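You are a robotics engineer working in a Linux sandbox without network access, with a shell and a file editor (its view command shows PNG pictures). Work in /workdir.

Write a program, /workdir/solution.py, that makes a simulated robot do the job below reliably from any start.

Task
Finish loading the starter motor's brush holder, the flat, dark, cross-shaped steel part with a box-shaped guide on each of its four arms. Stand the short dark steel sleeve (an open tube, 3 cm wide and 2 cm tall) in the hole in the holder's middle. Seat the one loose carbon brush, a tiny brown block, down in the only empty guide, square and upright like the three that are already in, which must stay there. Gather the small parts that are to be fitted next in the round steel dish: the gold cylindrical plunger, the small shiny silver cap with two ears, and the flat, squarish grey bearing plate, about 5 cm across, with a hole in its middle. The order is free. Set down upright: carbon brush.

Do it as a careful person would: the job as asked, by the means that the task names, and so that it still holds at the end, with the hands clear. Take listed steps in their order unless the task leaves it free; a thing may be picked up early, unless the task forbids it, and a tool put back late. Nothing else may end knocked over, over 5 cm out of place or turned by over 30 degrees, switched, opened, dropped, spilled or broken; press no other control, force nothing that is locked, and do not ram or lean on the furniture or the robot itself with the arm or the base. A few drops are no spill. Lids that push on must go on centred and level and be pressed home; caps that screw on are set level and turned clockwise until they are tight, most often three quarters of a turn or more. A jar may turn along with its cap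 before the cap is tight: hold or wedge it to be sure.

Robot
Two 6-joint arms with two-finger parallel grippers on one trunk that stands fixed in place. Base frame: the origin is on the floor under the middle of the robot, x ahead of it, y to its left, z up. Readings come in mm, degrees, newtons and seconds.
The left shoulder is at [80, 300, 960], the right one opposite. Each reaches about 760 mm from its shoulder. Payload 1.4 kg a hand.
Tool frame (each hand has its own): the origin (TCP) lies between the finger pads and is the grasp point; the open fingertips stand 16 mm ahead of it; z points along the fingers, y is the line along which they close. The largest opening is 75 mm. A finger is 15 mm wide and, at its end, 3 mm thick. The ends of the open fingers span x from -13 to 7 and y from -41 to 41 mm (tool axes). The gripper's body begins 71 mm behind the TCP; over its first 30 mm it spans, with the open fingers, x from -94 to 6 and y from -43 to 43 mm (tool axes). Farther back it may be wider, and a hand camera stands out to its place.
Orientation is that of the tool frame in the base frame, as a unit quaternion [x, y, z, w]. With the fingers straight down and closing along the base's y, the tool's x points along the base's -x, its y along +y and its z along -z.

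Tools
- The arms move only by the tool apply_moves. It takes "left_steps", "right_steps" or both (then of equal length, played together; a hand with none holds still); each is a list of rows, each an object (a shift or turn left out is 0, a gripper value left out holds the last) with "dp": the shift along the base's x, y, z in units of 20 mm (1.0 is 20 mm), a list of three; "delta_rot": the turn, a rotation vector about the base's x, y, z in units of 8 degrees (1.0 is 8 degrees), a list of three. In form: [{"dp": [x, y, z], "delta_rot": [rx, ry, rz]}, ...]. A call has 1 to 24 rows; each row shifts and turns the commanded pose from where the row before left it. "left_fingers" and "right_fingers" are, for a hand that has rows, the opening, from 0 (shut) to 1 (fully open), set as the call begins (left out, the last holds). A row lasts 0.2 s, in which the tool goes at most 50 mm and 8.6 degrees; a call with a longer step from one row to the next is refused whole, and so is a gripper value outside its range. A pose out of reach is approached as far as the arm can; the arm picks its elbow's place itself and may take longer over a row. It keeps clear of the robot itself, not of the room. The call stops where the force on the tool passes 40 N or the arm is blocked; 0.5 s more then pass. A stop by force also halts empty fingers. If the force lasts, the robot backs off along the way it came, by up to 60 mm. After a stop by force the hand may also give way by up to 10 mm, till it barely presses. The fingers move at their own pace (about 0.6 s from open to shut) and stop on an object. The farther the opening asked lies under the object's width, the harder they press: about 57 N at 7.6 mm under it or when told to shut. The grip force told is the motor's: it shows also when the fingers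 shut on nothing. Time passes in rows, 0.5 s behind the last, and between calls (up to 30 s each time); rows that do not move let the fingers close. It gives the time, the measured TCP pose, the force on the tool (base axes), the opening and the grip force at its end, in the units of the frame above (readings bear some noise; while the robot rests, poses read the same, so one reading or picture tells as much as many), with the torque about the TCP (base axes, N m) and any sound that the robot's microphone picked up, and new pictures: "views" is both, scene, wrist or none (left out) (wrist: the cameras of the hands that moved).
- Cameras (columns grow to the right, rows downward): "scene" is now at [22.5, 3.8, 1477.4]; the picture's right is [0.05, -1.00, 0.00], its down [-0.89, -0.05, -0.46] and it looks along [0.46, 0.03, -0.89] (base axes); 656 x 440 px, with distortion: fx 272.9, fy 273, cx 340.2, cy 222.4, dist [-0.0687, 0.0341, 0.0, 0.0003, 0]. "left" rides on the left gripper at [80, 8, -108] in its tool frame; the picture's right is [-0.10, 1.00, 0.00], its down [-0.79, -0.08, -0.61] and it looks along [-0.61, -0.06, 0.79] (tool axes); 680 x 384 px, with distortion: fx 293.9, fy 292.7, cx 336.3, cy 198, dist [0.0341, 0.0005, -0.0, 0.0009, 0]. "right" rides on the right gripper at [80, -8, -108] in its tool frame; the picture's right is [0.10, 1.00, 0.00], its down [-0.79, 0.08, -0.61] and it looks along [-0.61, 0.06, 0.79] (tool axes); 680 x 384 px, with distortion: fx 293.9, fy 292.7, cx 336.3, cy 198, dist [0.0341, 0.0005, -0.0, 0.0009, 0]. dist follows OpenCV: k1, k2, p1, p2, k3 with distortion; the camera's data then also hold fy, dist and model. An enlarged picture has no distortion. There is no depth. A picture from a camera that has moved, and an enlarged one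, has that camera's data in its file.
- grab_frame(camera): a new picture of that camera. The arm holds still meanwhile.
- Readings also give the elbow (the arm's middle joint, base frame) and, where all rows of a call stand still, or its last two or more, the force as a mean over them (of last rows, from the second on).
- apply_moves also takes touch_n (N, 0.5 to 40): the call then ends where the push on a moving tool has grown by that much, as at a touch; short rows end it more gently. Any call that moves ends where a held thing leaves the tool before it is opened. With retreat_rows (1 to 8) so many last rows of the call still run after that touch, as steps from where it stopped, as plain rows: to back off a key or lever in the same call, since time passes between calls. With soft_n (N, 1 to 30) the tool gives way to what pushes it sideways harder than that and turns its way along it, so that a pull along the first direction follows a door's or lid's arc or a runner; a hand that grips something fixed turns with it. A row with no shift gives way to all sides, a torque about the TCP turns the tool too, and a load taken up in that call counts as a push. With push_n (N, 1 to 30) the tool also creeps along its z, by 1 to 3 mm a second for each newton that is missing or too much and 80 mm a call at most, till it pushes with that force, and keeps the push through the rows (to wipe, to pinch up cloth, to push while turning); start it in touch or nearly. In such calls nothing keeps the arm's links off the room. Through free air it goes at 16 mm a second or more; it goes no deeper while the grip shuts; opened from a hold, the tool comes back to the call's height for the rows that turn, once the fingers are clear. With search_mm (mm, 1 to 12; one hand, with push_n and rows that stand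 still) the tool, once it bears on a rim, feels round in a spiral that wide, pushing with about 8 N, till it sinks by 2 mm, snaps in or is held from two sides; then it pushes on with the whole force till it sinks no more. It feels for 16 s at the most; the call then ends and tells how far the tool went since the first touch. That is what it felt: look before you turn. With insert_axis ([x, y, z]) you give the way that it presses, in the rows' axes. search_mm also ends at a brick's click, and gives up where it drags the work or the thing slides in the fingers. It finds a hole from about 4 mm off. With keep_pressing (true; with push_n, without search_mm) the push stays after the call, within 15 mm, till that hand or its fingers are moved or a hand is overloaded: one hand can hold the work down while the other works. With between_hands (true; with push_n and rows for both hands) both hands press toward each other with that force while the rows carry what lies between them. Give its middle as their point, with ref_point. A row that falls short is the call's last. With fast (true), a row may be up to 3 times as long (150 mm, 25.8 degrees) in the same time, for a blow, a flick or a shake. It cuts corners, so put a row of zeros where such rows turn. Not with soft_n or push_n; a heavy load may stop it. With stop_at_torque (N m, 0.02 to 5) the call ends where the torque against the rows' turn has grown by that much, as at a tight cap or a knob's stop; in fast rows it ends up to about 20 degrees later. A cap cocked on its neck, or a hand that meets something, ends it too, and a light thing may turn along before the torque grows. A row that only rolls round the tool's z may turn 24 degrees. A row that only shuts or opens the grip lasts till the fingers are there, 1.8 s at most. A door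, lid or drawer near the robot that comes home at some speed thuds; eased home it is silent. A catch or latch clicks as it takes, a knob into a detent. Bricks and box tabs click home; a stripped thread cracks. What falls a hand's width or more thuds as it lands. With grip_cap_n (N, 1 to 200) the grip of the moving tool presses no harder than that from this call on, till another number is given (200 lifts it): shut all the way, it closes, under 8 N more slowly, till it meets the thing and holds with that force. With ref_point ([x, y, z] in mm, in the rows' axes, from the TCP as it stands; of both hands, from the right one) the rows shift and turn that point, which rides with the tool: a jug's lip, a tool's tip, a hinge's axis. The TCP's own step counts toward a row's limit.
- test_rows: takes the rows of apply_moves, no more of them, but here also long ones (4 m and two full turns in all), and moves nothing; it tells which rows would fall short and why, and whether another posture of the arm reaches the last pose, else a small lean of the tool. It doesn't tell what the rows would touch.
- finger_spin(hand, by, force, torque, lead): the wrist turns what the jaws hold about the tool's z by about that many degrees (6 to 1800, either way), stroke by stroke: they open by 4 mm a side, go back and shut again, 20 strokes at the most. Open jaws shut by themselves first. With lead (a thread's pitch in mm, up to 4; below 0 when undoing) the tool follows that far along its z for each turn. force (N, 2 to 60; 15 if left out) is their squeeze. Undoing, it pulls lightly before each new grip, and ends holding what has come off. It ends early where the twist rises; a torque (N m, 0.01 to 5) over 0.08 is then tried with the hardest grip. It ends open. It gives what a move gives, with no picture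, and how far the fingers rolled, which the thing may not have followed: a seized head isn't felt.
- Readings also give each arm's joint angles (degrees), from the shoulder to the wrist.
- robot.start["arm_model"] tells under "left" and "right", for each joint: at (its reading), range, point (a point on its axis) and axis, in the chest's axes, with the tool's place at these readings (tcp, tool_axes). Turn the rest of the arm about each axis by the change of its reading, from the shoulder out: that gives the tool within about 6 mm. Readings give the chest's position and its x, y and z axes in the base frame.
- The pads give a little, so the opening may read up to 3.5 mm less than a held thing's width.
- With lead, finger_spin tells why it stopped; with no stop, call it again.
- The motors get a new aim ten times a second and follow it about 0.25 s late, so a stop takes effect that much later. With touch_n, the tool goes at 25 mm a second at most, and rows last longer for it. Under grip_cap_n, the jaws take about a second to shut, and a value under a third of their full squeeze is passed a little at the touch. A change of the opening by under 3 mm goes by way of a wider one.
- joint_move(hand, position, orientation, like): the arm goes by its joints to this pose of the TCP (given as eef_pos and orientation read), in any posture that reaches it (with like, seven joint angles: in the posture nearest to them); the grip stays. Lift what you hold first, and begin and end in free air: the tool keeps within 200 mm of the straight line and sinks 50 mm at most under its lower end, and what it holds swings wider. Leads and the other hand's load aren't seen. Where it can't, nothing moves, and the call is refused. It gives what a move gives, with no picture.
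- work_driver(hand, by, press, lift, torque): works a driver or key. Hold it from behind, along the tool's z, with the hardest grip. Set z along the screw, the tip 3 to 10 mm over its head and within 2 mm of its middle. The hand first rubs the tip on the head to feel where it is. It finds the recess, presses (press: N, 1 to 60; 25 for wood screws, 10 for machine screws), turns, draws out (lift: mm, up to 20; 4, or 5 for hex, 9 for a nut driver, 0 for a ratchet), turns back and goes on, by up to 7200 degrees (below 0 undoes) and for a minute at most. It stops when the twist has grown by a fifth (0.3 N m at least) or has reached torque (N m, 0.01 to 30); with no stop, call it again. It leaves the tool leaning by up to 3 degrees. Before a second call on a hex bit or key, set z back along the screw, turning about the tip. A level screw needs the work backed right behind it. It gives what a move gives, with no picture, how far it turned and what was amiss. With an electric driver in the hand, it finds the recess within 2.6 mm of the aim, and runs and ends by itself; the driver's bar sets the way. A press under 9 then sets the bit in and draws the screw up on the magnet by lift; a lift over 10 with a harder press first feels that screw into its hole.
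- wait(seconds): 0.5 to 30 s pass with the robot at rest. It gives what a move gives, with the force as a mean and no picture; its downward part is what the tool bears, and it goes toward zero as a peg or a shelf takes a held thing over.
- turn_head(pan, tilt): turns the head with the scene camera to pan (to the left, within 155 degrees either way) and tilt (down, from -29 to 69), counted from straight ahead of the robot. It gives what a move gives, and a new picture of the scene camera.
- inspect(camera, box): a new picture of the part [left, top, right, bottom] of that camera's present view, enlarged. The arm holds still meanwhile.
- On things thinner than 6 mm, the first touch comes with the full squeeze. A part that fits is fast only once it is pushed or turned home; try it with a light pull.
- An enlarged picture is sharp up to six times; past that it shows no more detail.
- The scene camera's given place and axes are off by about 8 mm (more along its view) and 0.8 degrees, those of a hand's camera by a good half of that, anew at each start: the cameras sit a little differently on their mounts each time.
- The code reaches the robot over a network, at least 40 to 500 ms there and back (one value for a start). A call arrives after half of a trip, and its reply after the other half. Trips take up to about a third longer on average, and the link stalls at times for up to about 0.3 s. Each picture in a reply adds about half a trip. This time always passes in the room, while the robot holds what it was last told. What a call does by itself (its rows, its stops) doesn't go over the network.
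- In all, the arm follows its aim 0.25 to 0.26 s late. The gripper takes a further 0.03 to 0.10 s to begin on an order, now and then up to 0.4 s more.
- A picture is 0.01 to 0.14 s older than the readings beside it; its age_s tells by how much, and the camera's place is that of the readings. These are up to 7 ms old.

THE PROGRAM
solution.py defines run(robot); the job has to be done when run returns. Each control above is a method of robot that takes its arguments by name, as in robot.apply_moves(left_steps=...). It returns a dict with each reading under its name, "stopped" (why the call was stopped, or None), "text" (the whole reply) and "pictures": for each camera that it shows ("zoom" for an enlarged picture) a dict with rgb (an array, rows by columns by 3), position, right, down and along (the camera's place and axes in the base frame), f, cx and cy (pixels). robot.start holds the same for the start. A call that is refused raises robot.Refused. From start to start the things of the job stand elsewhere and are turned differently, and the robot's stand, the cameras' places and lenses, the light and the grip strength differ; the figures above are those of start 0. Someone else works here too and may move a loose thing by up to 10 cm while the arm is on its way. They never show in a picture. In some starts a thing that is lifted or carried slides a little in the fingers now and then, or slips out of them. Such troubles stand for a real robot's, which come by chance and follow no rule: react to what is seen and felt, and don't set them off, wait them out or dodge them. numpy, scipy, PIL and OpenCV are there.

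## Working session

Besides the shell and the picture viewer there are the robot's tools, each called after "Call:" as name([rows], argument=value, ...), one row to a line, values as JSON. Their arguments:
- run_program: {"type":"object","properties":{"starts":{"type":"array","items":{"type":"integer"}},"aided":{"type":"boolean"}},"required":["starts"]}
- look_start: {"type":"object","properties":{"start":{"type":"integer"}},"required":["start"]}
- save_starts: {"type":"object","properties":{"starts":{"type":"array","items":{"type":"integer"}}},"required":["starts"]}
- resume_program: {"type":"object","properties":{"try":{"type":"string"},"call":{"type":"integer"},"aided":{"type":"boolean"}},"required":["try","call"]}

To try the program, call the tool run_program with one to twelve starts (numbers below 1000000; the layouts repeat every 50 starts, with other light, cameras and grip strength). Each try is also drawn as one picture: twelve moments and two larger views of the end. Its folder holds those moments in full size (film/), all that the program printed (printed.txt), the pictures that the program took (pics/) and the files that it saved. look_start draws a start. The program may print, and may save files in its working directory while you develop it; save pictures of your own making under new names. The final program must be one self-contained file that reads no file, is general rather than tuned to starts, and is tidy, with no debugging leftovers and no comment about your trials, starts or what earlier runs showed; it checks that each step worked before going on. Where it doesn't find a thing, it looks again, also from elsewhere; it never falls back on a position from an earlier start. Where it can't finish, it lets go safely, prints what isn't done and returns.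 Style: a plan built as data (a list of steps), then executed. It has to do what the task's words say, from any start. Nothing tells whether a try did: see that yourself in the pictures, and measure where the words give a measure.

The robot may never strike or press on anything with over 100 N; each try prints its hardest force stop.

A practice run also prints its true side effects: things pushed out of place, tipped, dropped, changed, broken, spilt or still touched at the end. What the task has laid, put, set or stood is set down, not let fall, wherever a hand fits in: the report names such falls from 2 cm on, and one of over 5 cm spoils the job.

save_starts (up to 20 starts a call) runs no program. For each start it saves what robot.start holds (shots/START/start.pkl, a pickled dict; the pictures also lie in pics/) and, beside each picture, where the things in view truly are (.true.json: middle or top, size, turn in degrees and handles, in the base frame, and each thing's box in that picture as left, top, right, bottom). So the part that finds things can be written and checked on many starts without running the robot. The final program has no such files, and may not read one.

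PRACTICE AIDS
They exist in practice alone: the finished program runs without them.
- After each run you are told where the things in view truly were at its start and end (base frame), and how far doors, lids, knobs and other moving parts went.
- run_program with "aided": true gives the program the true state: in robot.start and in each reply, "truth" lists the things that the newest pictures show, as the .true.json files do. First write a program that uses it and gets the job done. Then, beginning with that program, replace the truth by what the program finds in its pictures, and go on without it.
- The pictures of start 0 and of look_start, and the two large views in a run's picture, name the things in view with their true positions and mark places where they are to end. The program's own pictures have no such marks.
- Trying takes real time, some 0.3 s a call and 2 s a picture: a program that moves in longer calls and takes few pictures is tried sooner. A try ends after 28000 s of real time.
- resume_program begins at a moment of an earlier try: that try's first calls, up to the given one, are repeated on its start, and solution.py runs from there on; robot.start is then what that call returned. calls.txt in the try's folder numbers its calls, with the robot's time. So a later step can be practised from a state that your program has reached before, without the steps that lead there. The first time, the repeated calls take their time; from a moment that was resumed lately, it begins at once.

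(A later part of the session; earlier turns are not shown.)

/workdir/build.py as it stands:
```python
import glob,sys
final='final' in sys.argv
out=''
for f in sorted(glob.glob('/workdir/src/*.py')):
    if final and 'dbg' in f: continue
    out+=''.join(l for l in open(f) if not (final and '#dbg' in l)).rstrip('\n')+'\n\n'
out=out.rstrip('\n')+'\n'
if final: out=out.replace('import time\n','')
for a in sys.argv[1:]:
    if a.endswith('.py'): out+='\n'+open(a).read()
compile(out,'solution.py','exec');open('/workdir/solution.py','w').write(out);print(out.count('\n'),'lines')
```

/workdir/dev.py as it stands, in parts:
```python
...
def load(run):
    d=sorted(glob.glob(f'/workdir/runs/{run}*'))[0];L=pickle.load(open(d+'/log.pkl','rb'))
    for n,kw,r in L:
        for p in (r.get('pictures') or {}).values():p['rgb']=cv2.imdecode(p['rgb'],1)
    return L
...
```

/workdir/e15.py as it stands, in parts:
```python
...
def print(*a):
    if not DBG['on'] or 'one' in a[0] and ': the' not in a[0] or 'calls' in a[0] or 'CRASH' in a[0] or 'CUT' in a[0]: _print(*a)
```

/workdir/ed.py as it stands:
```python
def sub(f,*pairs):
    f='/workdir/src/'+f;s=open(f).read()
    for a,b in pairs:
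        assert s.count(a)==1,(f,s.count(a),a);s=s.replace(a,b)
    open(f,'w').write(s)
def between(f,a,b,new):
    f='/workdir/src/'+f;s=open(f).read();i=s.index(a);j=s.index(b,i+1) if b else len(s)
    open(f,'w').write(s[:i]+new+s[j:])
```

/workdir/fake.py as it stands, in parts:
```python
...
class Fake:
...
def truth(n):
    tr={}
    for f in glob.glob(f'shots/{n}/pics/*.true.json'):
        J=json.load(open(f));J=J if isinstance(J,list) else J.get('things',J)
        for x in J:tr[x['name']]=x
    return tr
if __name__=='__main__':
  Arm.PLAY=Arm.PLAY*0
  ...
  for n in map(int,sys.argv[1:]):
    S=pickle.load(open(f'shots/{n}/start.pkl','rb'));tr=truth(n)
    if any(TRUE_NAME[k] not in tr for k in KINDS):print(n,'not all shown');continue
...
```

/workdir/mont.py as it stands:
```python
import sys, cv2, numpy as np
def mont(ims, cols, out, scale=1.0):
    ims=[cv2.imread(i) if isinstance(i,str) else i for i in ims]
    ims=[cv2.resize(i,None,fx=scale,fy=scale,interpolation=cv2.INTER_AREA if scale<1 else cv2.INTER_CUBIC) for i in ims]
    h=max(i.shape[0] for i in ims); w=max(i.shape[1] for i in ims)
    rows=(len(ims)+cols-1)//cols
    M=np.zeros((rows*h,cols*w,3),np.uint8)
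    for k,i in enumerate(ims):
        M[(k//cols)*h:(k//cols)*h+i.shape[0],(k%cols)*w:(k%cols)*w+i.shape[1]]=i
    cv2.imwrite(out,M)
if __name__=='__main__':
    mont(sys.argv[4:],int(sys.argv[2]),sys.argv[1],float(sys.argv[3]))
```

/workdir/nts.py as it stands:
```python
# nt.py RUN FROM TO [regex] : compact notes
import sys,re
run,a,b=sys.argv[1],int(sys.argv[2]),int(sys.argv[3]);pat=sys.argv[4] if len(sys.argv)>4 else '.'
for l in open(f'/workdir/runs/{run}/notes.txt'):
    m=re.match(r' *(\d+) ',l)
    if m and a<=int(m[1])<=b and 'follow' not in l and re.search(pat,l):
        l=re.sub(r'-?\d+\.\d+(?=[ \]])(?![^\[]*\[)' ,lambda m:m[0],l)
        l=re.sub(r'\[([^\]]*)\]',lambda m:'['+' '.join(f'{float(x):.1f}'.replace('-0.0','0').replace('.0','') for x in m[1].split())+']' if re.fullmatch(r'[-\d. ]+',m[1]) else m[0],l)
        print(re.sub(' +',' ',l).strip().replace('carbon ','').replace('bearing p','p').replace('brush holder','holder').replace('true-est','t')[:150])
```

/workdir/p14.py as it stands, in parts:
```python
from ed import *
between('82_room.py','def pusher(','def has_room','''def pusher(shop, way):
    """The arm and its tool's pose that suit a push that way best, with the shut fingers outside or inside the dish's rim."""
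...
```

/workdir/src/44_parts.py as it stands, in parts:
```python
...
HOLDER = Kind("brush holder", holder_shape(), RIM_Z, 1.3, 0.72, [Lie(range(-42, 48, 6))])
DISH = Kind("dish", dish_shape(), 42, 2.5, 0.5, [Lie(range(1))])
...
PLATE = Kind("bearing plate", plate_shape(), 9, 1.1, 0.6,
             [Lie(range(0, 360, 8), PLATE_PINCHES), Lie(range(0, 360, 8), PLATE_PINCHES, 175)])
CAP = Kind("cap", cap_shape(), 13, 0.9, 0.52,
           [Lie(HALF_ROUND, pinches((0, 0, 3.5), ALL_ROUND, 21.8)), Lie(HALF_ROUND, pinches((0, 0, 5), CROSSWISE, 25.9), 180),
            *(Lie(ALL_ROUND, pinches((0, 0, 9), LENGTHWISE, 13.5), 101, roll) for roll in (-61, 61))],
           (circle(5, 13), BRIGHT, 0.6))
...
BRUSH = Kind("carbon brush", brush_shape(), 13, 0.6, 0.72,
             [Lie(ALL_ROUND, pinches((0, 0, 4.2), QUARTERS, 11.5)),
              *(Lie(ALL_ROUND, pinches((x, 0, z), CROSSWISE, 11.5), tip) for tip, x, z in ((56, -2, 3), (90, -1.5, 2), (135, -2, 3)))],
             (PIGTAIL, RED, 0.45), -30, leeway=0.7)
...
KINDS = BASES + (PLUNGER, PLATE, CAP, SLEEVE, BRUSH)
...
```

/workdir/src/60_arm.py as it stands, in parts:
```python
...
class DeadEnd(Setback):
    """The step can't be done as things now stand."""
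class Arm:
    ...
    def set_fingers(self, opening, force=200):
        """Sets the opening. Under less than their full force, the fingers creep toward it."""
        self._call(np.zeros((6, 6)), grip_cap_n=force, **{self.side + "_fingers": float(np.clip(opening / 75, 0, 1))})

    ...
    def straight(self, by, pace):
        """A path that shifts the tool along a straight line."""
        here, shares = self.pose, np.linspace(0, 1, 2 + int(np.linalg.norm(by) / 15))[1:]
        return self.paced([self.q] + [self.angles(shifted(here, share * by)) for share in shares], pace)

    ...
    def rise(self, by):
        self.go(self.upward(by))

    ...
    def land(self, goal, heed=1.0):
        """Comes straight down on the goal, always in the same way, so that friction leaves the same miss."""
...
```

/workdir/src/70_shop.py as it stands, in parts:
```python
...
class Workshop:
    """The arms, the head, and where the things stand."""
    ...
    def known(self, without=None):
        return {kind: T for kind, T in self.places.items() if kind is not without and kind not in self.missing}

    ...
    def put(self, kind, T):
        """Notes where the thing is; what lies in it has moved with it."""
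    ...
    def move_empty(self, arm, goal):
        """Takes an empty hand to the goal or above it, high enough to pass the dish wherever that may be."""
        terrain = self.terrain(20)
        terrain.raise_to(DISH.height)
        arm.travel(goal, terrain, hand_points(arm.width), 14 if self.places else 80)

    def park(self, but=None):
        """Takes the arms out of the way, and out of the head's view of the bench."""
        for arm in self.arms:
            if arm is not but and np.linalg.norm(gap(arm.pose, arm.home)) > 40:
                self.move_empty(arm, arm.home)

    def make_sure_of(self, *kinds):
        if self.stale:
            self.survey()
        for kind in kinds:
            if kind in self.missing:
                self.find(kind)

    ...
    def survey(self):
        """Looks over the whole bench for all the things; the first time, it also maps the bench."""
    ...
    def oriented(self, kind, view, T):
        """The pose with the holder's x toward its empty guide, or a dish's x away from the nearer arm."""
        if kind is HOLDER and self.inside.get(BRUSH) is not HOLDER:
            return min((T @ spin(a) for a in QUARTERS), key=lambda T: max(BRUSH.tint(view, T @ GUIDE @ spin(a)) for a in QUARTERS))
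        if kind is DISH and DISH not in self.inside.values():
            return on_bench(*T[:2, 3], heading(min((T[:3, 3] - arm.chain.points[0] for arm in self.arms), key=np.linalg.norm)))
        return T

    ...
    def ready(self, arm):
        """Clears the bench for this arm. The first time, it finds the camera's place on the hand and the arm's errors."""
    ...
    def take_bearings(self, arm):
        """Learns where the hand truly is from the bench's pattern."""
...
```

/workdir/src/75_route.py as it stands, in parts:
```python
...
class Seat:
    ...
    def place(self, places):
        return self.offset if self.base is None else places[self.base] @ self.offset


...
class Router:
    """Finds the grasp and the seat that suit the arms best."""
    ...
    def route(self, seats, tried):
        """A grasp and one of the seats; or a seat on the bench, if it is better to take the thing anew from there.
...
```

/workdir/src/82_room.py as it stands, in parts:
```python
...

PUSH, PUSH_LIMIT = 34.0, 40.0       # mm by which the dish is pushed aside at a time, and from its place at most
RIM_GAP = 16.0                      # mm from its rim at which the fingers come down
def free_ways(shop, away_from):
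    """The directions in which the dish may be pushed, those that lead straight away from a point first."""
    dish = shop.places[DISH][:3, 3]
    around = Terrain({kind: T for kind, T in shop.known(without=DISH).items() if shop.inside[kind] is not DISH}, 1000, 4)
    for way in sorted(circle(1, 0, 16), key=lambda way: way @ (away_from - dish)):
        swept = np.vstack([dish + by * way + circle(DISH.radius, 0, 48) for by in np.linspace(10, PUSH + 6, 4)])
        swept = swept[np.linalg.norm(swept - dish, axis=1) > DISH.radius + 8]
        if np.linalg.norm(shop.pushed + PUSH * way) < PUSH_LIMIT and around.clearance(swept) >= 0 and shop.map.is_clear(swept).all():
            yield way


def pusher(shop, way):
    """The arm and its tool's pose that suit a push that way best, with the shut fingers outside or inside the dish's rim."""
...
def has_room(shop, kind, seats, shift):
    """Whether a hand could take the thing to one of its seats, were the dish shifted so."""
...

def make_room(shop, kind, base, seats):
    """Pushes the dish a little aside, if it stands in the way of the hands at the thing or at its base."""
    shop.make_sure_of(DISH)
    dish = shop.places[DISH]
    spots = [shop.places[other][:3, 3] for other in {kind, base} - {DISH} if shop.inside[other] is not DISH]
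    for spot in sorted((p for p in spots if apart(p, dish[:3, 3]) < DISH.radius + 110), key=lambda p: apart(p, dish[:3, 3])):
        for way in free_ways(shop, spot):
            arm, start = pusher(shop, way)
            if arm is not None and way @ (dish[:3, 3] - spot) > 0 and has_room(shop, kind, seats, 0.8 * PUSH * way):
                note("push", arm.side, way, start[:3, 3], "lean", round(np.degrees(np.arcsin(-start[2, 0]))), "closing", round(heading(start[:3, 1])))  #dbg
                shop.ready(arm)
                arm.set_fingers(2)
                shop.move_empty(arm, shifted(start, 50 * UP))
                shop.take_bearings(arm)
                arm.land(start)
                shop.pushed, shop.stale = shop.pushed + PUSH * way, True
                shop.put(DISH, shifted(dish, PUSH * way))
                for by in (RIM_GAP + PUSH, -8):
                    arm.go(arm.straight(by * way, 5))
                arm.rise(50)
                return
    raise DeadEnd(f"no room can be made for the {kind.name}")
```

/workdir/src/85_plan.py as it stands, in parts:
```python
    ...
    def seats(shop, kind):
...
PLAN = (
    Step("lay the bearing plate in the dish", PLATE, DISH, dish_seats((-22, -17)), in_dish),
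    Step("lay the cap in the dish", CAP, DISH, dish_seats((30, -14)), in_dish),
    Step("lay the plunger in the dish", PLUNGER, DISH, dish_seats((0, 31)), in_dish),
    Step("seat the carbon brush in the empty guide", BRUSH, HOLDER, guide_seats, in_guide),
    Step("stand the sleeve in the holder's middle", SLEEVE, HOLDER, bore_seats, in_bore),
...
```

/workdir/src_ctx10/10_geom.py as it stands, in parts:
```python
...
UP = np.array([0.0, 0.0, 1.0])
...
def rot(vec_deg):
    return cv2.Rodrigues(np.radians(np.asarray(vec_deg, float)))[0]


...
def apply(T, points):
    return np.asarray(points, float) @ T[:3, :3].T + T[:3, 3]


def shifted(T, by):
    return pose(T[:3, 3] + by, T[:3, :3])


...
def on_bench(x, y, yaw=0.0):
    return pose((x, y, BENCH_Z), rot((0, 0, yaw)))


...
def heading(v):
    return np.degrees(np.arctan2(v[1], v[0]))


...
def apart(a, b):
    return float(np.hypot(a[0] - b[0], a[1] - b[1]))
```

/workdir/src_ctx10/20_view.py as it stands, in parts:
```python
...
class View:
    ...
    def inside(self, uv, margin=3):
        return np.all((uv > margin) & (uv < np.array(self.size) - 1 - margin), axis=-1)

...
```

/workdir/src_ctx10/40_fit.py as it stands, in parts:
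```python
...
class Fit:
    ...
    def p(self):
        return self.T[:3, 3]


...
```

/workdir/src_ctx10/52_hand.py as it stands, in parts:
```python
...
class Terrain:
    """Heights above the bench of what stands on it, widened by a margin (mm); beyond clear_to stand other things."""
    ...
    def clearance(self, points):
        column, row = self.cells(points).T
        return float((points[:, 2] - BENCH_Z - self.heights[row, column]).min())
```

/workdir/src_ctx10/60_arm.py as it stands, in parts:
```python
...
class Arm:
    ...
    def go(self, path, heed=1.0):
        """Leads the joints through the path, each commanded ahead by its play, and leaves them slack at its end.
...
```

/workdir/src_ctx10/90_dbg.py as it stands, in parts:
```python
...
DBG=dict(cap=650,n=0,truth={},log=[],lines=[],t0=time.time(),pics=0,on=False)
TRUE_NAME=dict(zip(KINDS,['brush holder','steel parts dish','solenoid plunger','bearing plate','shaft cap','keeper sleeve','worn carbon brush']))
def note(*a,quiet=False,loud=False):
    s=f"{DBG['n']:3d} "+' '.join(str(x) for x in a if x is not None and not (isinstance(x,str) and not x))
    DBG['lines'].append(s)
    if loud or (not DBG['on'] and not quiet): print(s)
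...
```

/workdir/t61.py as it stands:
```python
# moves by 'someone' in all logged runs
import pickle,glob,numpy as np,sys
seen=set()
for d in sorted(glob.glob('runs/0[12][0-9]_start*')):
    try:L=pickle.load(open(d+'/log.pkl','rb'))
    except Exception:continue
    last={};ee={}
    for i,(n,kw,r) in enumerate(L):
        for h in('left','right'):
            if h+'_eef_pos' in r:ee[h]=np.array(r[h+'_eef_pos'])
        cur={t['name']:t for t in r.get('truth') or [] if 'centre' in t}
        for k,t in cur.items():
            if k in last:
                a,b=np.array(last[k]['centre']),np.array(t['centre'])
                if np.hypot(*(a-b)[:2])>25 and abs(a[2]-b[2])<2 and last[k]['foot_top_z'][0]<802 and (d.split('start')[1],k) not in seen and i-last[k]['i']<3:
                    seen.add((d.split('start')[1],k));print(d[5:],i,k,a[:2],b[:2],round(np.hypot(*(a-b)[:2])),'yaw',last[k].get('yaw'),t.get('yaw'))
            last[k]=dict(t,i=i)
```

```bash
cd /workdir && python - <<'EOF'
from fake import *
for k in KINDS:
    P=[truth(n).get(TRUE_NAME[k]) for n in range(30)];P=[p for p in P if p]
    print(k.name,len(P),' '.join(f"({p['centre'][0]:.0f},{p['centre'][1]:.0f},{p.get('yaw',0):.0f})" for p in sorted(P,key=lambda p:-p['centre'][0])[:9]))
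EOF
```

```text
brush holder 29 (570,-50,-90) (570,-100,-90) (570,-50,-90) (570,-50,-90) (570,-100,-90) (520,-50,-90) (520,-150,-90) (520,-100,-90) (520,-100,-90)
dish 30 (620,150,-90) (620,100,-90) (620,150,-90) (611,106,-176) (602,172,-171) (600,250,85) (594,193,-91) (570,150,-90) (570,50,-90)
plunger 29 (498,67,71) (488,50,4) (478,62,74) (457,91,-98) (455,169,-84) (452,247,-149) (451,189,-82) (450,196,42) (444,142,81)
bearing plate 29 (574,166,180) (557,390,-110) (542,303,17) (532,326,79) (510,353,-17) (504,284,-57) (499,214,50) (495,351,36) (492,330,-84)
cap 30 (674,-101,25) (669,-72,154) (668,-73,21) (666,-19,21) (636,-119,14) (633,-68,11) (623,-135,18) (623,-26,69) (611,-155,22)
sleeve 30 (572,-24,128) (538,75,-4) (533,-67,-50) (512,149,-175) (485,-16,-178) (484,79,-4) (470,-61,30) (445,-61,-80) (444,-138,-22)
carbon brush 29 (600,-192,13) (597,-196,34) (583,-150,79) (581,-201,-152) (575,-234,-163) (546,-242,121) (545,-189,86) (542,-195,-121) (531,-265,68)
```

```bash
cd /workdir && sed -i "s/last\[k\]\['foot_top_z'\]\[0\]<802/last[k].get('foot_top_z',[900])[0]<802/" t61.py && timeout 550 python t61.py
```

```text
011_start0 74 shaft cap [589. -84.] [616. -93.] 28 yaw 42.0 -30.0
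013_start3 52 shaft cap [ 636. -119.] [615. -63.] 60 yaw 14.0 9.0
014_start13 25 bearing plate [408. 361.] [458. 377.] 52 yaw 173.0 171.0
014_start16 26 bearing plate [439. 192.] [412. 249.] 63 yaw -79.0 -77.0
014_start4 93 worn carbon brush [ 529. -339.] [ 581. -337.] 52 yaw -72.0 -63.0
019_start54 107 worn carbon brush [ 529. -339.] [ 455. -298.] 85 yaw -72.0 -70.0
023_start53 499 worn carbon brush [ 509. -215.] [ 470. -267.] 65 yaw -90.0 -90.0
023_start61 20 bearing plate [379. 245.] [329. 261.] 52 yaw -45.0 -49.0
024_start52 101 worn carbon brush [ 389. -127.] [ 405. -221.] 95 yaw 125.0 123.0
024_start55 60 shaft cap [ 549. -155.] [589. -94.] 73 yaw -136.0 -119.0
024_start56 110 worn carbon brush [ 365. -259.] [ 375. -207.] 53 yaw 4.0 0.0
024_start59 132 worn carbon brush [ 471. -374.] [ 537. -448.] 99 yaw 65.0 59.0
024_start60 48 shaft cap [471. -58.] [525. -14.] 70 yaw -178.0 -174.0
025_start73 108 worn carbon brush [ 600. -192.] [ 514. -217.] 90 yaw 13.0 19.0
025_start74 20 steel parts dish [547. 172.] [545. 272.] 100 yaw 14.0 15.0
026_start76 19 steel parts dish [534.  93.] [454. 109.] 82 yaw -176.0 -176.0
026_start79 58 shaft cap [536. -11.] [603. -11.] 67 yaw 15.0 15.0
027_start100 132 worn carbon brush [ 328. -305.] [ 422. -288.] 96 yaw -34.0 -50.0
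027_start107 56 shaft cap [608. -92.] [636. -28.] 70 yaw 77.0 74.0
027_start108 108 shaft cap [529. -10.] [478.  69.] 94 yaw 64.0 70.0
027_start110 101 worn carbon brush [ 516. -255.] [ 453. -219.] 73 yaw 67.0 79.0
028_start102 23 worn carbon brush [ 389. -127.] [ 411. -203.] 79 yaw 125.0 129.0
028_start113 59 worn carbon brush [ 583. -150.] [ 524. -126.] 64 yaw 79.0 81.0
028_start114 25 worn carbon brush [ 492. -278.] [ 496. -215.] 63 yaw 51.0 49.0
029_start118 26 bearing plate [510. 353.] [511. 412.] 59 yaw -17.0 -17.0
029_start119 27 steel parts dish [520. 150.] [458. 173.] 66 yaw -90.0 -89.0
```

```bash
cd /workdir && python - <<'EOF'
from ed import *
sub('82_room.py',('PUSH, PUSH_LIMIT = 34.0, 40.0','PUSH, PUSH_LIMIT = 36.0, 40.0'),('0.8 * PUSH * way','PUSH * way'))
EOF
cat > t62.py <<'EOF'
# offline: someone moves cap/plate/brush/dish by 50-100 mm -> can all steps be routed
from fake import *
import dev,sys,collections
from multiprocessing import Pool
Arm.PLAY=Arm.PLAY*0
Workshop.take_bearings=lambda *a:None;Workshop.sight=lambda *a:True;Workshop.survey=lambda s:None
dev.note=lambda *a,**k:None
def one(seed):
    rng=np.random.default_rng(seed);n=int(rng.integers(30));S=pickle.load(open(f'shots/{n}/start.pkl','rb'));tr=truth(n)
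    if any(TRUE_NAME[k] not in tr for k in KINDS):return None
    R=Fake(S);shop=Workshop(R);shop.map=type("M",(),dict(is_clear=lambda s,p:p[:,0]<lim+25))();shop.park()
    for a in shop.arms:a.mount_score=1
    for k in KINDS:x=tr[TRUE_NAME[k]];T=on_bench(*x['centre'][:2],x.get('yaw',0));shop.put(k,shop.oriented(k,None,T) if k is DISH else T)
    k=[CAP,CAP,PLATE,BRUSH,BRUSH,DISH][int(rng.integers(6))];T0=shop.places[k];lim=shop.clear_to
    ter=Terrain(shop.known(without=k),1000,8)
    for _ in range(1000):
        T=shifted(T0,rot((0,0,rng.uniform(0,360)))@(rng.uniform(50,100),0,0))
        if 310<T[0,3]<680 and apply(T,k.bulk)[:,0].max()<lim and ter.clearance(apply(T,k.bulk))>=0 and (k is not DISH or all(apart(T[:3,3],P[:3,3])>75 for o,P in shop.known(without=k).items())):break
    else:return None
    shop.put(k,T);shop.stale=False;res='free'
    for step in PLAN:
        s=step.kind
        if k is not DISH and s is not k:
            seat=min(step.seats(shop,s),key=lambda s:s.cost);shop.put(s,seat.place(shop.places));continue
        for _ in range(4):
            try:
                try:g,seat=Router(shop,s).route(step.seats(shop,s),[])
                except Cramped as e:
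                    why=e;make_room(shop,s,step.base,step.seats);res='pushed';continue
            except Setback:return k.name,'FAIL',f'{seed} L{n} {why} thing {shop.places[s][:2,3].round()} yaw {heading(shop.places[s][:3,0]):.0f} dish {shop.places[DISH][:2,3].round()} holder {shop.places[HOLDER][:2,3]}'
            shop.put(s,seat.place(shop.places))
            if seat.base:break
        else:return k.name,'FAIL',f'{seed} endless'
        if s is k:break
    return k.name,res,''
if __name__=='__main__':
    with Pool(2) as p:res=[r for r in p.map(one,range(int(sys.argv[1]),int(sys.argv[2])) if len(sys.argv)==3 else map(int,sys.argv[1:]),1) if r]
    for k,v in sorted(collections.Counter(r[:2] for r in res).items()):print(k,v)
    for r in res:
        if r[2]:print(r[0],r[2])
EOF
time OMP_NUM_THREADS=1 timeout 570 python t62.py 0 200
```

```text
('bearing plate', 'free') 21
('bearing plate', 'pushed') 1
('cap', 'free') 48
('carbon brush', 'free') 63
('dish', 'free') 37
real	1m36.274s
user	3m6.373s
sys	0m1.455s
```

```bash
cd /workdir && python - <<'EOF'
from ed import *
between('82_room.py','def make_room(',None,'''def push_dish(shop, way, arm, start):
    note("push", arm.side, way, start[:3, 3], "lean", round(np.degrees(np.arcsin(-start[2, 0]))), "closing", round(heading(start[:3, 1])), "dish", shop.places[DISH][:3, 3], loud=True)  #dbg
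    shop.ready(arm)
    arm.set_fingers(2)
    shop.move_empty(arm, shifted(start, 50 * UP))
    shop.take_bearings(arm)
    arm.land(start)
    shop.put(DISH, shifted(shop.places[DISH], PUSH * way))
    shop.pushed, shop.stale = shop.pushed + PUSH * way, True
    for by in (RIM_GAP + PUSH, -8):
        arm.go(arm.straight(by * way, 5))
    arm.rise(50)


def make_room(shop, kind, base, seats):
    """Pushes the dish a little aside, if it stands in the way of the hands at the thing or at its base."""
    shop.make_sure_of(DISH)
    dish = shop.places[DISH][:3, 3]
    spots = [shop.places[other][:3, 3] for other in (kind, base) if DISH not in (other, shop.inside[other])]
    for spot in (spot for spot in spots if apart(spot, dish) < DISH.radius + 110):
        for way in (way for way in free_ways(shop, spot) if way @ (dish - spot) > 0):
            arm, start = pusher(shop, way)
            if arm is not None and has_room(shop, kind, seats, PUSH * way):
                return push_dish(shop, way, arm, start)
    raise DeadEnd(f"no room can be made for the {kind.name}")
''')
EOF
cat > e16.py <<'EOF'
# forced push of the dish, in a random free direction, before a random step
import random
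_carry_out=carry_out
def carry_out(shop,step):
    S=shop.robot.start;rnd=random.Random(int(abs(S['left_eef_pos'][0]*977+S['right_eef_pos'][1]*131)))
    if step is PLAN[rnd.choice((0,2,3,3))] and not shop.pushed.any():
        shop.make_sure_of(DISH);ways=list(free_ways(shop,0*UP));rnd.shuffle(ways)
        for way in ways:
            arm,start=pusher(shop,way)
            if arm is not None:
                a=DBG['truth']['steel parts dish']
                try:push_dish(shop,way,arm,start)
                except Setback as e:note('PUSH FAILED',e,loud=True)
                shop.survey();b=DBG['truth']['steel parts dish'];note('PUSHED',len(ways),np.array(b['centre'])-a['centre'],a['yaw'],b['yaw'],loud=True);break
    _carry_out(shop,step)
EOF
python build.py e16.py
```

```text
2087 lines
```

Call:
run_program(starts=[122,123,124,125,126,127], aided=true)

```text
start 122: the program ran to its end; ended at 429 s after 202 calls; force stops 0; side effects: none; picture: runs/030_start122/film.png
truly, at the start (base frame, mm): keeper sleeve middle [366.0, -11.0, 809.0], turned 106.0 degrees; bore of the brush holder top [470.0, -50.0, 800.0], turned -90.0 degrees; worn carbon brush middle [450.0, -145.0, 807.0], turned 142.0 degrees; right brush guide top [470.0, -76.0, 803.0], turned -90.0 degrees; solenoid plunger middle [424.0, 301.0, 809.0], turned -106.0 degrees; dish top [387.0, 160.0, 814.0], turned 76.0 degrees; shaft cap middle [547.0, 6.0, 807.0], turned 124.0 degrees; bearing plate middle [436.0, 398.0, 804.0], turned -127.0 degrees; steel parts dish middle [387.0, 160.0, 821.0], turned 76.0 degrees; carbon brush middle [445.0, -50.0, 810.0], turned -90.0 degrees; brush holder middle [470.0, -50.0, 806.0], turned -90.0 degrees; carbon brush middle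 [496.0, -50.0, 810.0], turned -90.0 degrees; spring coil middle [670.0, -243.0, 809.0], slid to 0.0 (shut 0.0, open 5.0); carbon brush middle [470.0, -24.0, 810.0], turned -90.0 degrees; scrap of emery cloth middle [662.0, -115.0, 806.0], its own corners [[646.0, -72.0, 805.0], [642.0, -157.0, 807.0], [679.0, -158.0, 806.0], [682.0, -74.0, 807.0]], 94% lying open; green screwdriver middle [755.0, -256.0, 814.0], turned -156.0 degrees
truly, at the end (base frame, mm): keeper sleeve middle [471.0, -51.0, 809.0], turned 90.0 degrees; bore of the brush holder top [470.0, -51.0, 800.0], turned -90.0 degrees; worn carbon brush middle [470.0, -76.0, 810.0], turned -91.0 degrees; right brush guide top [470.0, -76.0, 803.0], turned -90.0 degrees; solenoid plunger middle [392.0, 168.0, 823.0], turned -43.0 degrees; dish top [379.0, 139.0, 814.0], turned 76.0 degrees; shaft cap middle [399.0, 115.0, 821.0], turned 128.0 degrees; bearing plate middle [351.0, 134.0, 818.0], turned -104.0 degrees; steel parts dish middle [379.0, 139.0, 821.0], turned 76.0 degrees
truly, parts that move: spring coil slides from 0 (shut) to 5 (open) mm: 0 at the start, 0 to 0 on the way, 0 at the end; tester switch turns from -18 (shut) to 18 (open) degrees: -17.9 at the start, -17.9 to -17.9 on the way, -17.9 at the end; centre plate turns from 0 (shut) to 360 (open) degrees: 0 at the start, 0 to 0 on the way, 0 at the end; shift fork turns from 0 (shut) to 22 (open) degrees: -0 at the start, -0 to -0 on the way, -0 at the end; drive pinion slides from 0 (shut) to 15 (open) mm: -0 at the start, -0 to -0 on the way, -0 at the end
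 76 push left [-0.38 -0.92  0.00] [ 419.78  248.37  848.97] lean 0 closing 150 dish [ 385.35  156.25  801.27]
 94 PUSHED 8 [ -8.00 -21.00   0.00] 76.0 76.0
All steps are done.
202 calls 202 pics 103 wall 327 cpu 76 MB 361

start 123: the program ran to its end; ended at 541 s after 223 calls; force stops 0; side effects: none; picture: runs/030_start123/film.png
truly, at the start (base frame, mm): keeper sleeve middle [470.0, -61.0, 809.0], turned 30.0 degrees; bore of the brush holder top [570.0, -50.0, 800.0], turned -90.0 degrees; worn carbon brush middle [600.0, -192.0, 807.0], turned 13.0 degrees; right brush guide top [570.0, -76.0, 803.0], turned -90.0 degrees; solenoid plunger middle [498.0, 67.0, 809.0], turned 71.0 degrees; dish top [620.0, 150.0, 814.0], turned -90.0 degrees; shaft cap middle [568.0, 28.0, 807.0], turned 142.0 degrees; steel parts dish middle [620.0, 150.0, 821.0], turned -90.0 degrees; carbon brush middle [545.0, -50.0, 810.0], turned -90.0 degrees; brush holder middle [570.0, -50.0, 806.0], turned -90.0 degrees; carbon brush middle [570.0, -24.0, 810.0], turned -90.0 degrees; scrap of emery cloth middle [762.0, -115.0, 806.0], its own corners [[746.0, -72.0, 805.0], [742.0, -157.0, 807.0], [779.0, -158.0, 806.0], [782.0, -74.0, 807.0]], 94% lying open
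truly, at the end (base frame, mm): keeper sleeve middle [572.0, -50.0, 809.0], turned 40.0 degrees; bore of the brush holder top [571.0, -50.0, 800.0], turned -89.0 degrees; worn carbon brush middle [571.0, -74.0, 810.0], turned 91.0 degrees; right brush guide top [571.0, -76.0, 803.0], turned -89.0 degrees; solenoid plunger middle [630.0, 182.0, 823.0], turned 166.0 degrees; dish top [620.0, 150.0, 814.0], turned -90.0 degrees; shaft cap middle [643.0, 126.0, 821.0], turned 117.0 degrees; bearing plate middle [590.0, 138.0, 818.0], turned -74.0 degrees; steel parts dish middle [620.0, 150.0, 821.0], turned -90.0 degrees
truly, parts that move: tester switch turns from -18 (shut) to 18 (open) degrees: -17.9 at the start, -17.9 to -17.9 on the way, -17.9 at the end; growler switch turns from -18 (shut) to 18 (open) degrees: -17.9 at the start, -17.9 to -17.9 on the way, -17.9 at the end; centre plate turns from 0 (shut) to 360 (open) degrees: 0 at the start, 0 to 0 on the way, 0 at the end; spring coil slides from 0 (shut) to 5 (open) mm: 0 at the start, 0 to 0 on the way, 0 at the end
All steps are done.
223 calls 223 pics 113 wall 375 cpu 86 MB 363

start 124: the program ran to its end; ended at 491 s after 219 calls; force stops 0; side effects: none; picture: runs/030_start124/film.png
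truly, at the start (base frame, mm): keeper sleeve middle [424.0, 7.0, 809.0], turned 129.0 degrees; bore of the brush holder top [520.0, -50.0, 800.0], turned -90.0 degrees; worn carbon brush middle [575.0, -234.0, 807.0], turned -163.0 degrees; right brush guide top [520.0, -76.0, 803.0], turned -90.0 degrees; solenoid plunger middle [404.0, 112.0, 809.0], turned 151.0 degrees; dish top [547.0, 172.0, 814.0], turned 14.0 degrees; shaft cap middle [607.0, 40.0, 807.0], turned 166.0 degrees; bearing plate middle [441.0, 300.0, 804.0], turned -12.0 degrees; steel parts dish middle [547.0, 172.0, 821.0], turned 14.0 degrees; carbon brush middle [495.0, -50.0, 810.0], turned -90.0 degrees; brush holder middle [520.0, -50.0, 806.0], turned -90.0 degrees; carbon brush middle [546.0, -50.0, 810.0], turned -90.0 degrees; carbon brush middle [520.0, -24.0, 810.0], turned -90.0 degrees; scrap of emery cloth middle [712.0, -115.0, 806.0], its own corners [[696.0, -72.0, 805.0], [692.0, -157.0, 807.0], [729.0, -158.0, 806.0], [732.0, -74.0, 807.0]], 94% lying open
truly, at the end (base frame, mm): keeper sleeve middle [521.0, -50.0, 809.0], turned 114.0 degrees; bore of the brush holder top [520.0, -50.0, 800.0], turned -90.0 degrees; worn carbon brush middle [521.0, -75.0, 810.0], turned -90.0 degrees; right brush guide top [520.0, -76.0, 803.0], turned -90.0 degrees; solenoid plunger middle [541.0, 204.0, 823.0], turned 165.0 degrees; dish top [534.0, 171.0, 814.0], turned 14.0 degrees; shaft cap middle [554.0, 149.0, 821.0], turned 176.0 degrees; bearing plate middle [507.0, 162.0, 818.0], turned -15.0 degrees; steel parts dish middle [534.0, 171.0, 821.0], turned 14.0 degrees
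truly, parts that move: tester switch turns from -18 (shut) to 18 (open) degrees: -17.9 at the start, -17.9 to -17.9 on the way, -17.9 at the end; centre plate turns from 0 (shut) to 360 (open) degrees: 0 at the start, 0 to 0 on the way, 0 at the end; spring coil slides from 0 (shut) to 5 (open) mm: 0 at the start, 0 to 0 on the way, 0 at the end
 13 push left [-1.00  0.00  0.00] [ 496.59  165.18  847.70] lean 0 closing 180 dish [ 545.59  170.68  800.00]
 37 PUSHED 13 [-13.00  -1.00   0.00] 14.0 14.0
All steps are done.
219 calls 219 pics 110 wall 358 cpu 83 MB 361

start 125: the program ran to its end; ended at 622 s after 270 calls; force stops 0; side effects: none; picture: runs/030_start125/film.png
truly, at the start (base frame, mm): keeper sleeve middle [395.0, -127.0, 809.0], turned -48.0 degrees; bore of the brush holder top [470.0, -100.0, 800.0], turned -90.0 degrees; worn carbon brush middle [450.0, -306.0, 807.0], turned 41.0 degrees; right brush guide top [470.0, -126.0, 803.0], turned -90.0 degrees; solenoid plunger middle [370.0, 87.0, 809.0], turned 134.0 degrees; dish top [520.0, 100.0, 814.0], turned -90.0 degrees; shaft cap middle [548.0, -124.0, 807.0], turned 151.0 degrees; bearing plate middle [325.0, 249.0, 804.0], turned -62.0 degrees; steel parts dish middle [520.0, 100.0, 821.0], turned -90.0 degrees; tester switch middle [668.0, 532.0, 824.0], turned to -17.9 degrees (shut -18.0, open 18.0); spotted rag middle [754.0, 190.0, 807.0], its own corners [[652.0, 300.0, 801.0], [653.0, 93.0, 801.0], [852.0, 102.0, 801.0], [861.0, 278.0, 801.0]], 74% lying open; carbon brush middle [470.0, -74.0, 810.0], turned -90.0 degrees; taped carton middle [705.0, 63.0, 818.0], turned -89.0 degrees; carbon brush middle [445.0, -100.0, 810.0], turned -90.0 degrees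; brush holder middle [470.0, -100.0, 806.0], turned -90.0 degrees; carbon brush middle [496.0, -100.0, 810.0], turned -90.0 degrees
truly, at the end (base frame, mm): keeper sleeve middle [469.0, -101.0, 809.0], turned -33.0 degrees; bore of the brush holder top [470.0, -100.0, 800.0], turned -90.0 degrees; worn carbon brush middle [470.0, -125.0, 810.0], turned 91.0 degrees; right brush guide top [470.0, -126.0, 803.0], turned -90.0 degrees; solenoid plunger middle [532.0, 133.0, 823.0], turned 157.0 degrees; dish top [520.0, 100.0, 814.0], turned -90.0 degrees; shaft cap middle [539.0, 73.0, 821.0], turned 168.0 degrees; bearing plate middle [493.0, 94.0, 818.0], turned -3.0 degrees; steel parts dish middle [520.0, 100.0, 821.0], turned -90.0 degrees
truly, parts that move: tester switch turns from -18 (shut) to 18 (open) degrees: -17.9 at the start, -17.9 to -17.9 on the way, -17.9 at the end; spring coil slides from 0 (shut) to 5 (open) mm: 0 at the start, 0 to 0 on the way, 0 at the end; centre plate turns from 0 (shut) to 360 (open) degrees: 0 at the start, 0 to 0 on the way, 0 at the end
lay the bearing plate in the dish: stopped in row 15 (left hand): the held thing left the tool; the commanded pose is now the measured one
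lay the bearing plate in the dish: stopped in row 8 (left hand): the held thing left the tool; the commanded pose is now the measured one
All steps are done.
270 calls 270 pics 147 wall 444 cpu 111 MB 377

start 126: the program ran to its end; ended at 535 s after 234 calls; force stops 0; side effects: none; picture: runs/030_start126/film.png
truly, at the start (base frame, mm): keeper sleeve middle [431.0, -91.0, 809.0], turned 102.0 degrees; bore of the brush holder top [520.0, -100.0, 800.0], turned -90.0 degrees; worn carbon brush middle [366.0, -284.0, 807.0], turned 96.0 degrees; right brush guide top [520.0, -126.0, 803.0], turned -90.0 degrees; solenoid plunger middle [433.0, 240.0, 809.0], turned -144.0 degrees; dish top [534.0, 93.0, 814.0], turned -176.0 degrees; shaft cap middle [561.0, -172.0, 807.0], turned -72.0 degrees; bearing plate middle [430.0, 340.0, 804.0], turned 135.0 degrees; steel parts dish middle [534.0, 93.0, 821.0], turned -176.0 degrees; carbon brush middle [495.0, -100.0, 810.0], turned -90.0 degrees; carbon brush middle [520.0, -74.0, 810.0], turned -90.0 degrees; brush holder middle [520.0, -100.0, 806.0], turned -90.0 degrees; carbon brush middle [546.0, -100.0, 810.0], turned -90.0 degrees
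truly, at the end (base frame, mm): keeper sleeve middle [523.0, -99.0, 809.0], turned 103.0 degrees; bore of the brush holder top [522.0, -99.0, 800.0], turned -89.0 degrees; worn carbon brush middle [523.0, -124.0, 810.0], turned 90.0 degrees; right brush guide top [523.0, -125.0, 803.0], turned -89.0 degrees; solenoid plunger middle [543.0, 116.0, 824.0], turned 153.0 degrees; dish top [523.0, 87.0, 814.0], turned -178.0 degrees; shaft cap middle [544.0, 62.0, 821.0], turned -75.0 degrees; bearing plate middle [496.0, 83.0, 818.0], turned 94.0 degrees; steel parts dish middle [523.0, 87.0, 821.0], turned -178.0 degrees
truly, parts that move: tester switch turns from -18 (shut) to 18 (open) degrees: -17.9 at the start, -17.9 to -17.9 on the way, -17.9 at the end; spring coil slides from 0 (shut) to 5 (open) mm: 0 at the start, 0 to 0 on the way, 0 at the end; centre plate turns from 0 (shut) to 360 (open) degrees: 0 at the start, 0 to 0 on the way, 0 at the end
lay the cap in the dish: the cap is not where it should be
122 push left [-0.92 -0.38  0.00] [ 479.21   68.61  850.14] lean 20 closing 30 dish [ 521.47   92.46  801.01]
139 PUSHED 15 [-11.00  -6.00   0.00] -176.0 -178.0
All steps are done.
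234 calls 234 pics 122 wall 389 cpu 93 MB 365

start 127: the program ran to its end; ended at 661 s after 297 calls; force stops 0; side effects: none; picture: runs/030_start127/film.png
truly, at the start (base frame, mm): keeper sleeve middle [572.0, -24.0, 809.0], turned 128.0 degrees; bore of the brush holder top [570.0, -100.0, 800.0], turned -90.0 degrees; worn carbon brush middle [581.0, -201.0, 807.0], turned -152.0 degrees; right brush guide top [570.0, -126.0, 803.0], turned -90.0 degrees; solenoid plunger middle [478.0, 62.0, 809.0], turned 73.0 degrees; dish top [611.0, 106.0, 814.0], turned -176.0 degrees; shaft cap middle [669.0, -72.0, 807.0], turned 154.0 degrees; bearing plate middle [542.0, 303.0, 804.0], turned 17.0 degrees; steel parts dish middle [611.0, 106.0, 821.0], turned -176.0 degrees; carbon brush middle [545.0, -100.0, 810.0], turned -90.0 degrees; carbon brush middle [570.0, -75.0, 810.0], turned -90.0 degrees; brush holder middle [570.0, -100.0, 806.0], turned -90.0 degrees; carbon brush middle [596.0, -100.0, 810.0], turned -90.0 degrees
truly, at the end (base frame, mm): keeper sleeve middle [572.0, -100.0, 809.0], turned 113.0 degrees; bore of the brush holder top [572.0, -99.0, 800.0], turned -90.0 degrees; worn carbon brush middle [573.0, -125.0, 810.0], turned -90.0 degrees; right brush guide top [572.0, -125.0, 803.0], turned -90.0 degrees; solenoid plunger middle [630.0, 134.0, 824.0], turned -20.0 degrees; dish top [612.0, 104.0, 814.0], turned -178.0 degrees; shaft cap middle [637.0, 80.0, 821.0], turned 151.0 degrees; bearing plate middle [584.0, 96.0, 818.0], turned -1.0 degrees; steel parts dish middle [612.0, 104.0, 821.0], turned -178.0 degrees
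truly, parts that move: tester switch turns from -18 (shut) to 18 (open) degrees: -17.9 at the start, -17.9 to -17.9 on the way, -17.9 at the end; spring coil slides from 0 (shut) to 5 (open) mm: 0 at the start, 0 to 0 on the way, 0 at the end; centre plate turns from 0 (shut) to 360 (open) degrees: 0 at the start, 0 to 0 on the way, 0 at the end
131 push left [ 0.38 -0.92  0.00] [ 557.60  200.81  849.19] lean 30 closing 90 dish [ 603.89  112.91  800.21]
148 PUSHED 14 [ 1.00 -2.00  0.00] -176.0 -178.0
seat the carbon brush in the empty guide: the carbon brush is not where it should be
All steps are done.
297 calls 297 pics 147 wall 455 cpu 117 MB 374
```

```bash
cd /workdir && cat > t63.py <<'EOF'
import pickle,sys,numpy as np
np.set_printoptions(precision=1,suppress=True,linewidth=200)
for d,a in (('030_start122',76),('030_start124',13),('030_start126',122),('030_start127',131)):
    L=pickle.load(open(f'runs/{d}/log.pkl','rb'));print(d)
    for i in range(a+1,a+18):
        n,kw,r=L[i]
        if n!='apply_moves' or 'left_steps' not in kw:continue
        t=[t for t in r.get('truth') or [] if t['name']=='steel parts dish']
        if r['left_eef_pos'][2]<915:print(' ',i,len(kw['left_steps']),np.sum([s['dp'] for s in kw['left_steps']],0)*20,np.array(r['left_eef_pos']),np.array(r['left_contact_force']),t and (t[0]['centre'],t[0].get('tilt'),t[0].get('size')))
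EOF
python t63.py; python nts.py 030_start127 131 141 | cut -c1-170
```

```text
030_start122
  80 20 [ 175.  -237.6 -101.8] [418.2 254.  901. ] [-2.  -0.5  0. ] ([387.0, 160.0, 821.0], 0, [150.0, 146.0, 42.0])
  82 21 [  1.3  -2.4 -50.9] [417.6 250.3 848.9] [-0.5 -1.4 -0.5] ([387.0, 160.0, 821.0], 0, [150.0, 146.0, 42.0])
  83 14 [-20.  -49.8   0.3] [407.2 212.1 852.4] [0.4 3.3 0. ] ([380.0, 139.0, 821.0], 0, [150.0, 146.0, 42.0])
  84 6 [ 3.1  7.8 -0.1] [407.8 212.9 852.4] [0.3 0.4 1.2] ([380.0, 139.0, 821.0], 0, [150.0, 146.0, 42.0])
  85 10 [-0.3  0.  50.3] [403.3 209.9 900.7] [ 1.7 -1.2  0.4] ([379.0, 139.0, 821.0], 0, [150.0, 146.0, 42.0])
030_start124
  14 18 [ 178.  -149.8 -113.5] [428.3 330.8 886. ] [1.7 0.3 0.4] ([547.0, 172.0, 821.0], 0, [150.0, 146.0, 42.0])
  15 6 [0. 0. 0.] [428.2 330.7 886. ] [-0.9  0.1 -0.7] ([547.0, 172.0, 821.0], 0, [150.0, 146.0, 42.0])
  17 6 [0. 0. 0.] [428.3 330.7 886.1] [-0.3  0.7 -0.3] ([547.0, 172.0, 821.0], 0, [150.0, 146.0, 42.0])
  20 16 [  -3.1 -157.2   -2.4] [425.  174.  884.1] [-1.   0.6 -0.2] ([547.0, 172.0, 821.0], 0, [150.0, 146.0, 42.0])
  22 6 [0. 0. 0.] [425.  173.9 884.1] [-0.7  0.8  0.2] ([547.0, 172.0, 821.0], 0, [150.0, 146.0, 42.0])
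  23 16 [70.1 -5.6  9.6] [493.8 167.6 893.8] [-9.   1.5 -2.1] ([547.0, 172.0, 821.0], 0, [150.0, 146.0, 42.0])
  25 20 [  1.7  -0.1 -48.3] [496.9 167.1 843.7] [ 2.3 -0.9  1.1] ([547.0, 172.0, 821.0], 0, [150.0, 146.0, 42.0])
  26 14 [-52.    0.1   0.3] [464.3 165.7 850.6] [1.5 1.1 0.2] ([535.0, 171.0, 822.0], 2, [150.0, 146.0, 42.0])
  27 6 [ 8.   0.1 -0.1] [466.5 165.8 851. ] [-2.6  1.1  0.2] ([535.0, 171.0, 821.0], 0, [150.0, 146.0, 42.0])
  28 10 [ 0.4 -0.1 50. ] [453.6 168.6 894.8] [-0.1  0.4 -0.6] ([534.0, 171.0, 821.0], 0, [150.0, 146.0, 42.0])
030_start126
  123 6 [0. 0. 0.] [543.9 120.2 894.4] [0.5 1.  0.1] ([534.0, 93.0, 821.0], 0, [150.0, 146.0, 42.0])
  124 14 [-56.1 -54.1   5.1] [487.8  66.7 902.4] [ 0.4 -0.5  0.2] ([534.0, 93.0, 821.0], 0, [150.0, 146.0, 42.0])
  126 21 [ -0.4  -1.5 -53.1] [486.2  64.5 847.6] [ 1.6 -0.5 -0.1] ([534.0, 93.0, 821.0], 0, [150.0, 146.0, 42.0])
  127 14 [-47.7 -20.2   0. ] [460.5  51.1 856.7] [1.6 0.8 1. ] ([524.0, 87.0, 821.0], 0, [150.0, 146.0, 42.0])
  128 6 [ 7.4  3.1 -0. ] [461.9  51.3 853.9] [ 3.3 -2.   0.9] ([524.0, 87.0, 821.0], 0, [150.0, 146.0, 42.0])
  129 10 [-0.5  0.3 50.2] [447.9  49.  898.3] [-5.3  3.4 -1.5] ([523.0, 87.0, 821.0], 0, [150.0, 146.0, 42.0])
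  130 2 [-7.   1.3  5.1] [441.9  50.4 899.6] [ 7.8 -5.6  0.3] ([523.0, 87.0, 821.0], 0, [150.0, 146.0, 42.0])
030_start127
  133 12 [-70.8  64.4  -2. ] [569.5 187.9 912.7] [ 2.4 -0.5 -0.2] ([611.0, 106.0, 821.0], 0, [150.0, 146.0, 42.0])
  135 21 [ -2.7   4.8 -44.4] [566.2 194.4 874. ] [ 2.8 -0.8  0.1] ([611.0, 106.0, 821.0], 0, [150.0, 146.0, 42.0])
  136 14 [ 18.3 -50.9  -0.3] [581.3 165.1 874.8] [0.  3.5 3.9] ([612.0, 104.0, 821.0], 0, [150.0, 146.0, 42.0])
  137 6 [-2.8  7.8  0.1] [580.3 168.3 873.1] [3.  0.6 2.4] ([612.0, 104.0, 821.0], 0, [150.0, 146.0, 42.0])
131 sight plunger 0.55 [2.3 0.6 -0.2 0 0.1 0.5] | t [7.8 -6.7 1.2 0.2]
131 test plunger [5.5 33.5 12.6 0 -0.1 0.3]
131 push left [0.4 -0.9 0] [557.6 200.8 849.2] lean 30 closing 90 dish [603.9 112.9 800.2]
134 bearings l [4.6 -3.2 2.4 -0.2 -0.5 0] [218 257 0] LOOSE
```

```bash
cd /workdir && python nts.py 030_start127 0 300 'bearings|sight|spot|SETB|fingertips|route|search' | cut -c1-150 | awk '$1>90 && $1<215' | head -70
```

```text
97 bearings l [-1.5 -0.6 -0.2 0.2 0.1 -0.3] [17 83 4]
98 sight dish 0.6 [1.6 1.6 -0.5 0 0 0] | t [7.5 -6 0.3 -156.6]
103 bearings l FAILED
104 sight cap 0.47 [0.9 0.2 0.2 0.2 -0.5 1] | t [9.6 -4 0.8 -149.5]
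104 route plunger 1.89 left lean 30 closing 163 dish [0 32 13] 0
107 bearings l FAILED
108 sight plunger 0.39 [-3.4 -1.8 0 0 0 0.2] | t [10.9 -2.1 0 -0.1]
110 bearings l FAILED
111 sight plunger 0.35 [-1.2 0 -0.1 0 0 0.4] | t [12.2 -2.1 0.1 -0.5]
124 bearings l [-1.6 1.4 0 0.1 0.2 0] [40 96 6]
125 sight dish 0.64 [0.4 0.9 0.5 0.1 0 -0.1] | t [7.1 -6.9 -0.2 -156.5]
130 bearings l [0.8 0.8 0.9 0.1 -0.2 0.1] [35 97 4]
131 sight plunger 0.55 [2.3 0.6 -0.2 0 0.1 0.5] | t [7.8 -6.7 1.2 0.2]
134 bearings l [4.6 -3.2 2.4 -0.2 -0.5 0] [218 257 0] LOOSE
148 spot holder 0.69 [562.5 -95.3 800] -90 | t [7.5 -4.7 0 -0.3]
148 spot dish 0.55 [602.6 108.8 800] -19 | t [9.4 -4.8 0 -158.5]
148 spot plunger 0.1 [565.1 -42.5 800] 84 | t [64.9 176.4 14 -104.1]
148 spot plate 0.23 [575.1 -22.6 800] 11 | t [8.9 118.6 14 -11.6]
148 spot cap 0.08 [571.2 -18.2 800] -16 | t [65.8 98.2 14 166.7]
148 spot sleeve 0.67 [564.5 -19.4 800] 0 | t [7.5 -4.6 0 128]
148 spot brush 0.51 [573.8 -196.2 800] -150 | t [7.2 -4.8 0 -1.9]
148 route brush 2.11 right lean 30 closing 120 [495 -190 800] -90
151 bearings r [0.6 1.2 0.1 0.1 -0.1 -0.2] [68 162 3]
152 sight brush 0.0 [-1.2 1.9 0 0 0 0] | t [77.4 36.2 0 -1.9]
152 SETBACK seat the brush in the empty guide the brush is not where it should be
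163 spot holder 0.69 [562.5 -95.3 800] -90 | t [7.5 -4.7 0 -0.4]
163 spot dish 0.54 [602.6 108.8 800] -19 | t [9.4 -4.8 0 -158.5]
163 spot plunger 0.1 [565 -42.4 800] 84 | t [65 176.4 14 -104]
163 spot plate 0.24 [575.2 -22.6 800] 10 | t [8.8 118.6 14 -11.4]
163 spot cap 0.08 [571.3 -18.1 800] -16 | t [65.7 98.1 14 166.9]
163 spot sleeve 0.67 [564.5 -19.4 800] 0 | t [7.5 -4.6 0 128]
163 spot brush 0.41 [642 -153 800] -150 | t [8 -5 0 -2]
163 route brush 2.21 right lean 49 closing 120 [495 -155 800] -90
167 bearings r [-0.5 -1.1 -0.4 0 0.1 -0.1] [74 158 1]
168 sight brush 0.61 [0.1 0 0 0 0 -1] | t [7.9 -5 0 -1]
170 bearings r [-0.2 0.3 -0.3 0 0 0.1] [63 129 1]
171 sight brush 0.6 [-1.7 -1.1 0.7 0 0 -0.7] | t [9.6 -3.9 -0.7 -0.3]
184 bearings r [0.9 1 0.6 0 -0.5 0.2] [49 93 3]
185 sight brush 0.66 [1.3 3.8 -0.1 -0.6 -0.3 -2.4] | t [6.8 -4.1 0.1 1.6]
185 route brush 0.89 right lean -34 closing -3 holder [26 0 3] 0
189 bearings r [-0.4 -2.4 -1.4 0.1 0.2 -0.4] [98 159 11]
190 sight brush 0.8 [0 -0.1 -0.1 0 0 2.4] | t [6.8 -4 0.3 -0.8]
192 bearings r [0.3 -0.4 0 0 -0.1 0] [95 145 1]
193 sight brush 0.79 [-0.4 -0.2 0.1 0 0 0] | t [7.2 -3.9 0.2 -0.8]
203 bearings r [-0.2 -0.6 -1.3 0 -0.1 0] [151 245 2]
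204 sight holder 0.81 [0.5 -0.1 -0.7 0.1 0 -0.1] | t [7 -4.5 0.7 -0.3]
208 bearings r [-0.1 -0.2 -0.5 0 0 0] [170 271 1]
209 sight holder 0.83 [0 0 -0.2 0 0 0] | t [7 -4.5 0.9 -0.3]
213 bearings r [-0.4 0.7 0.2 0 0 0.1] [167 270 2]
214 sight holder 0.82 [0.3 0.1 0 0 0 0.4] | t [6.7 -4.6 0.8 -0.7]
```

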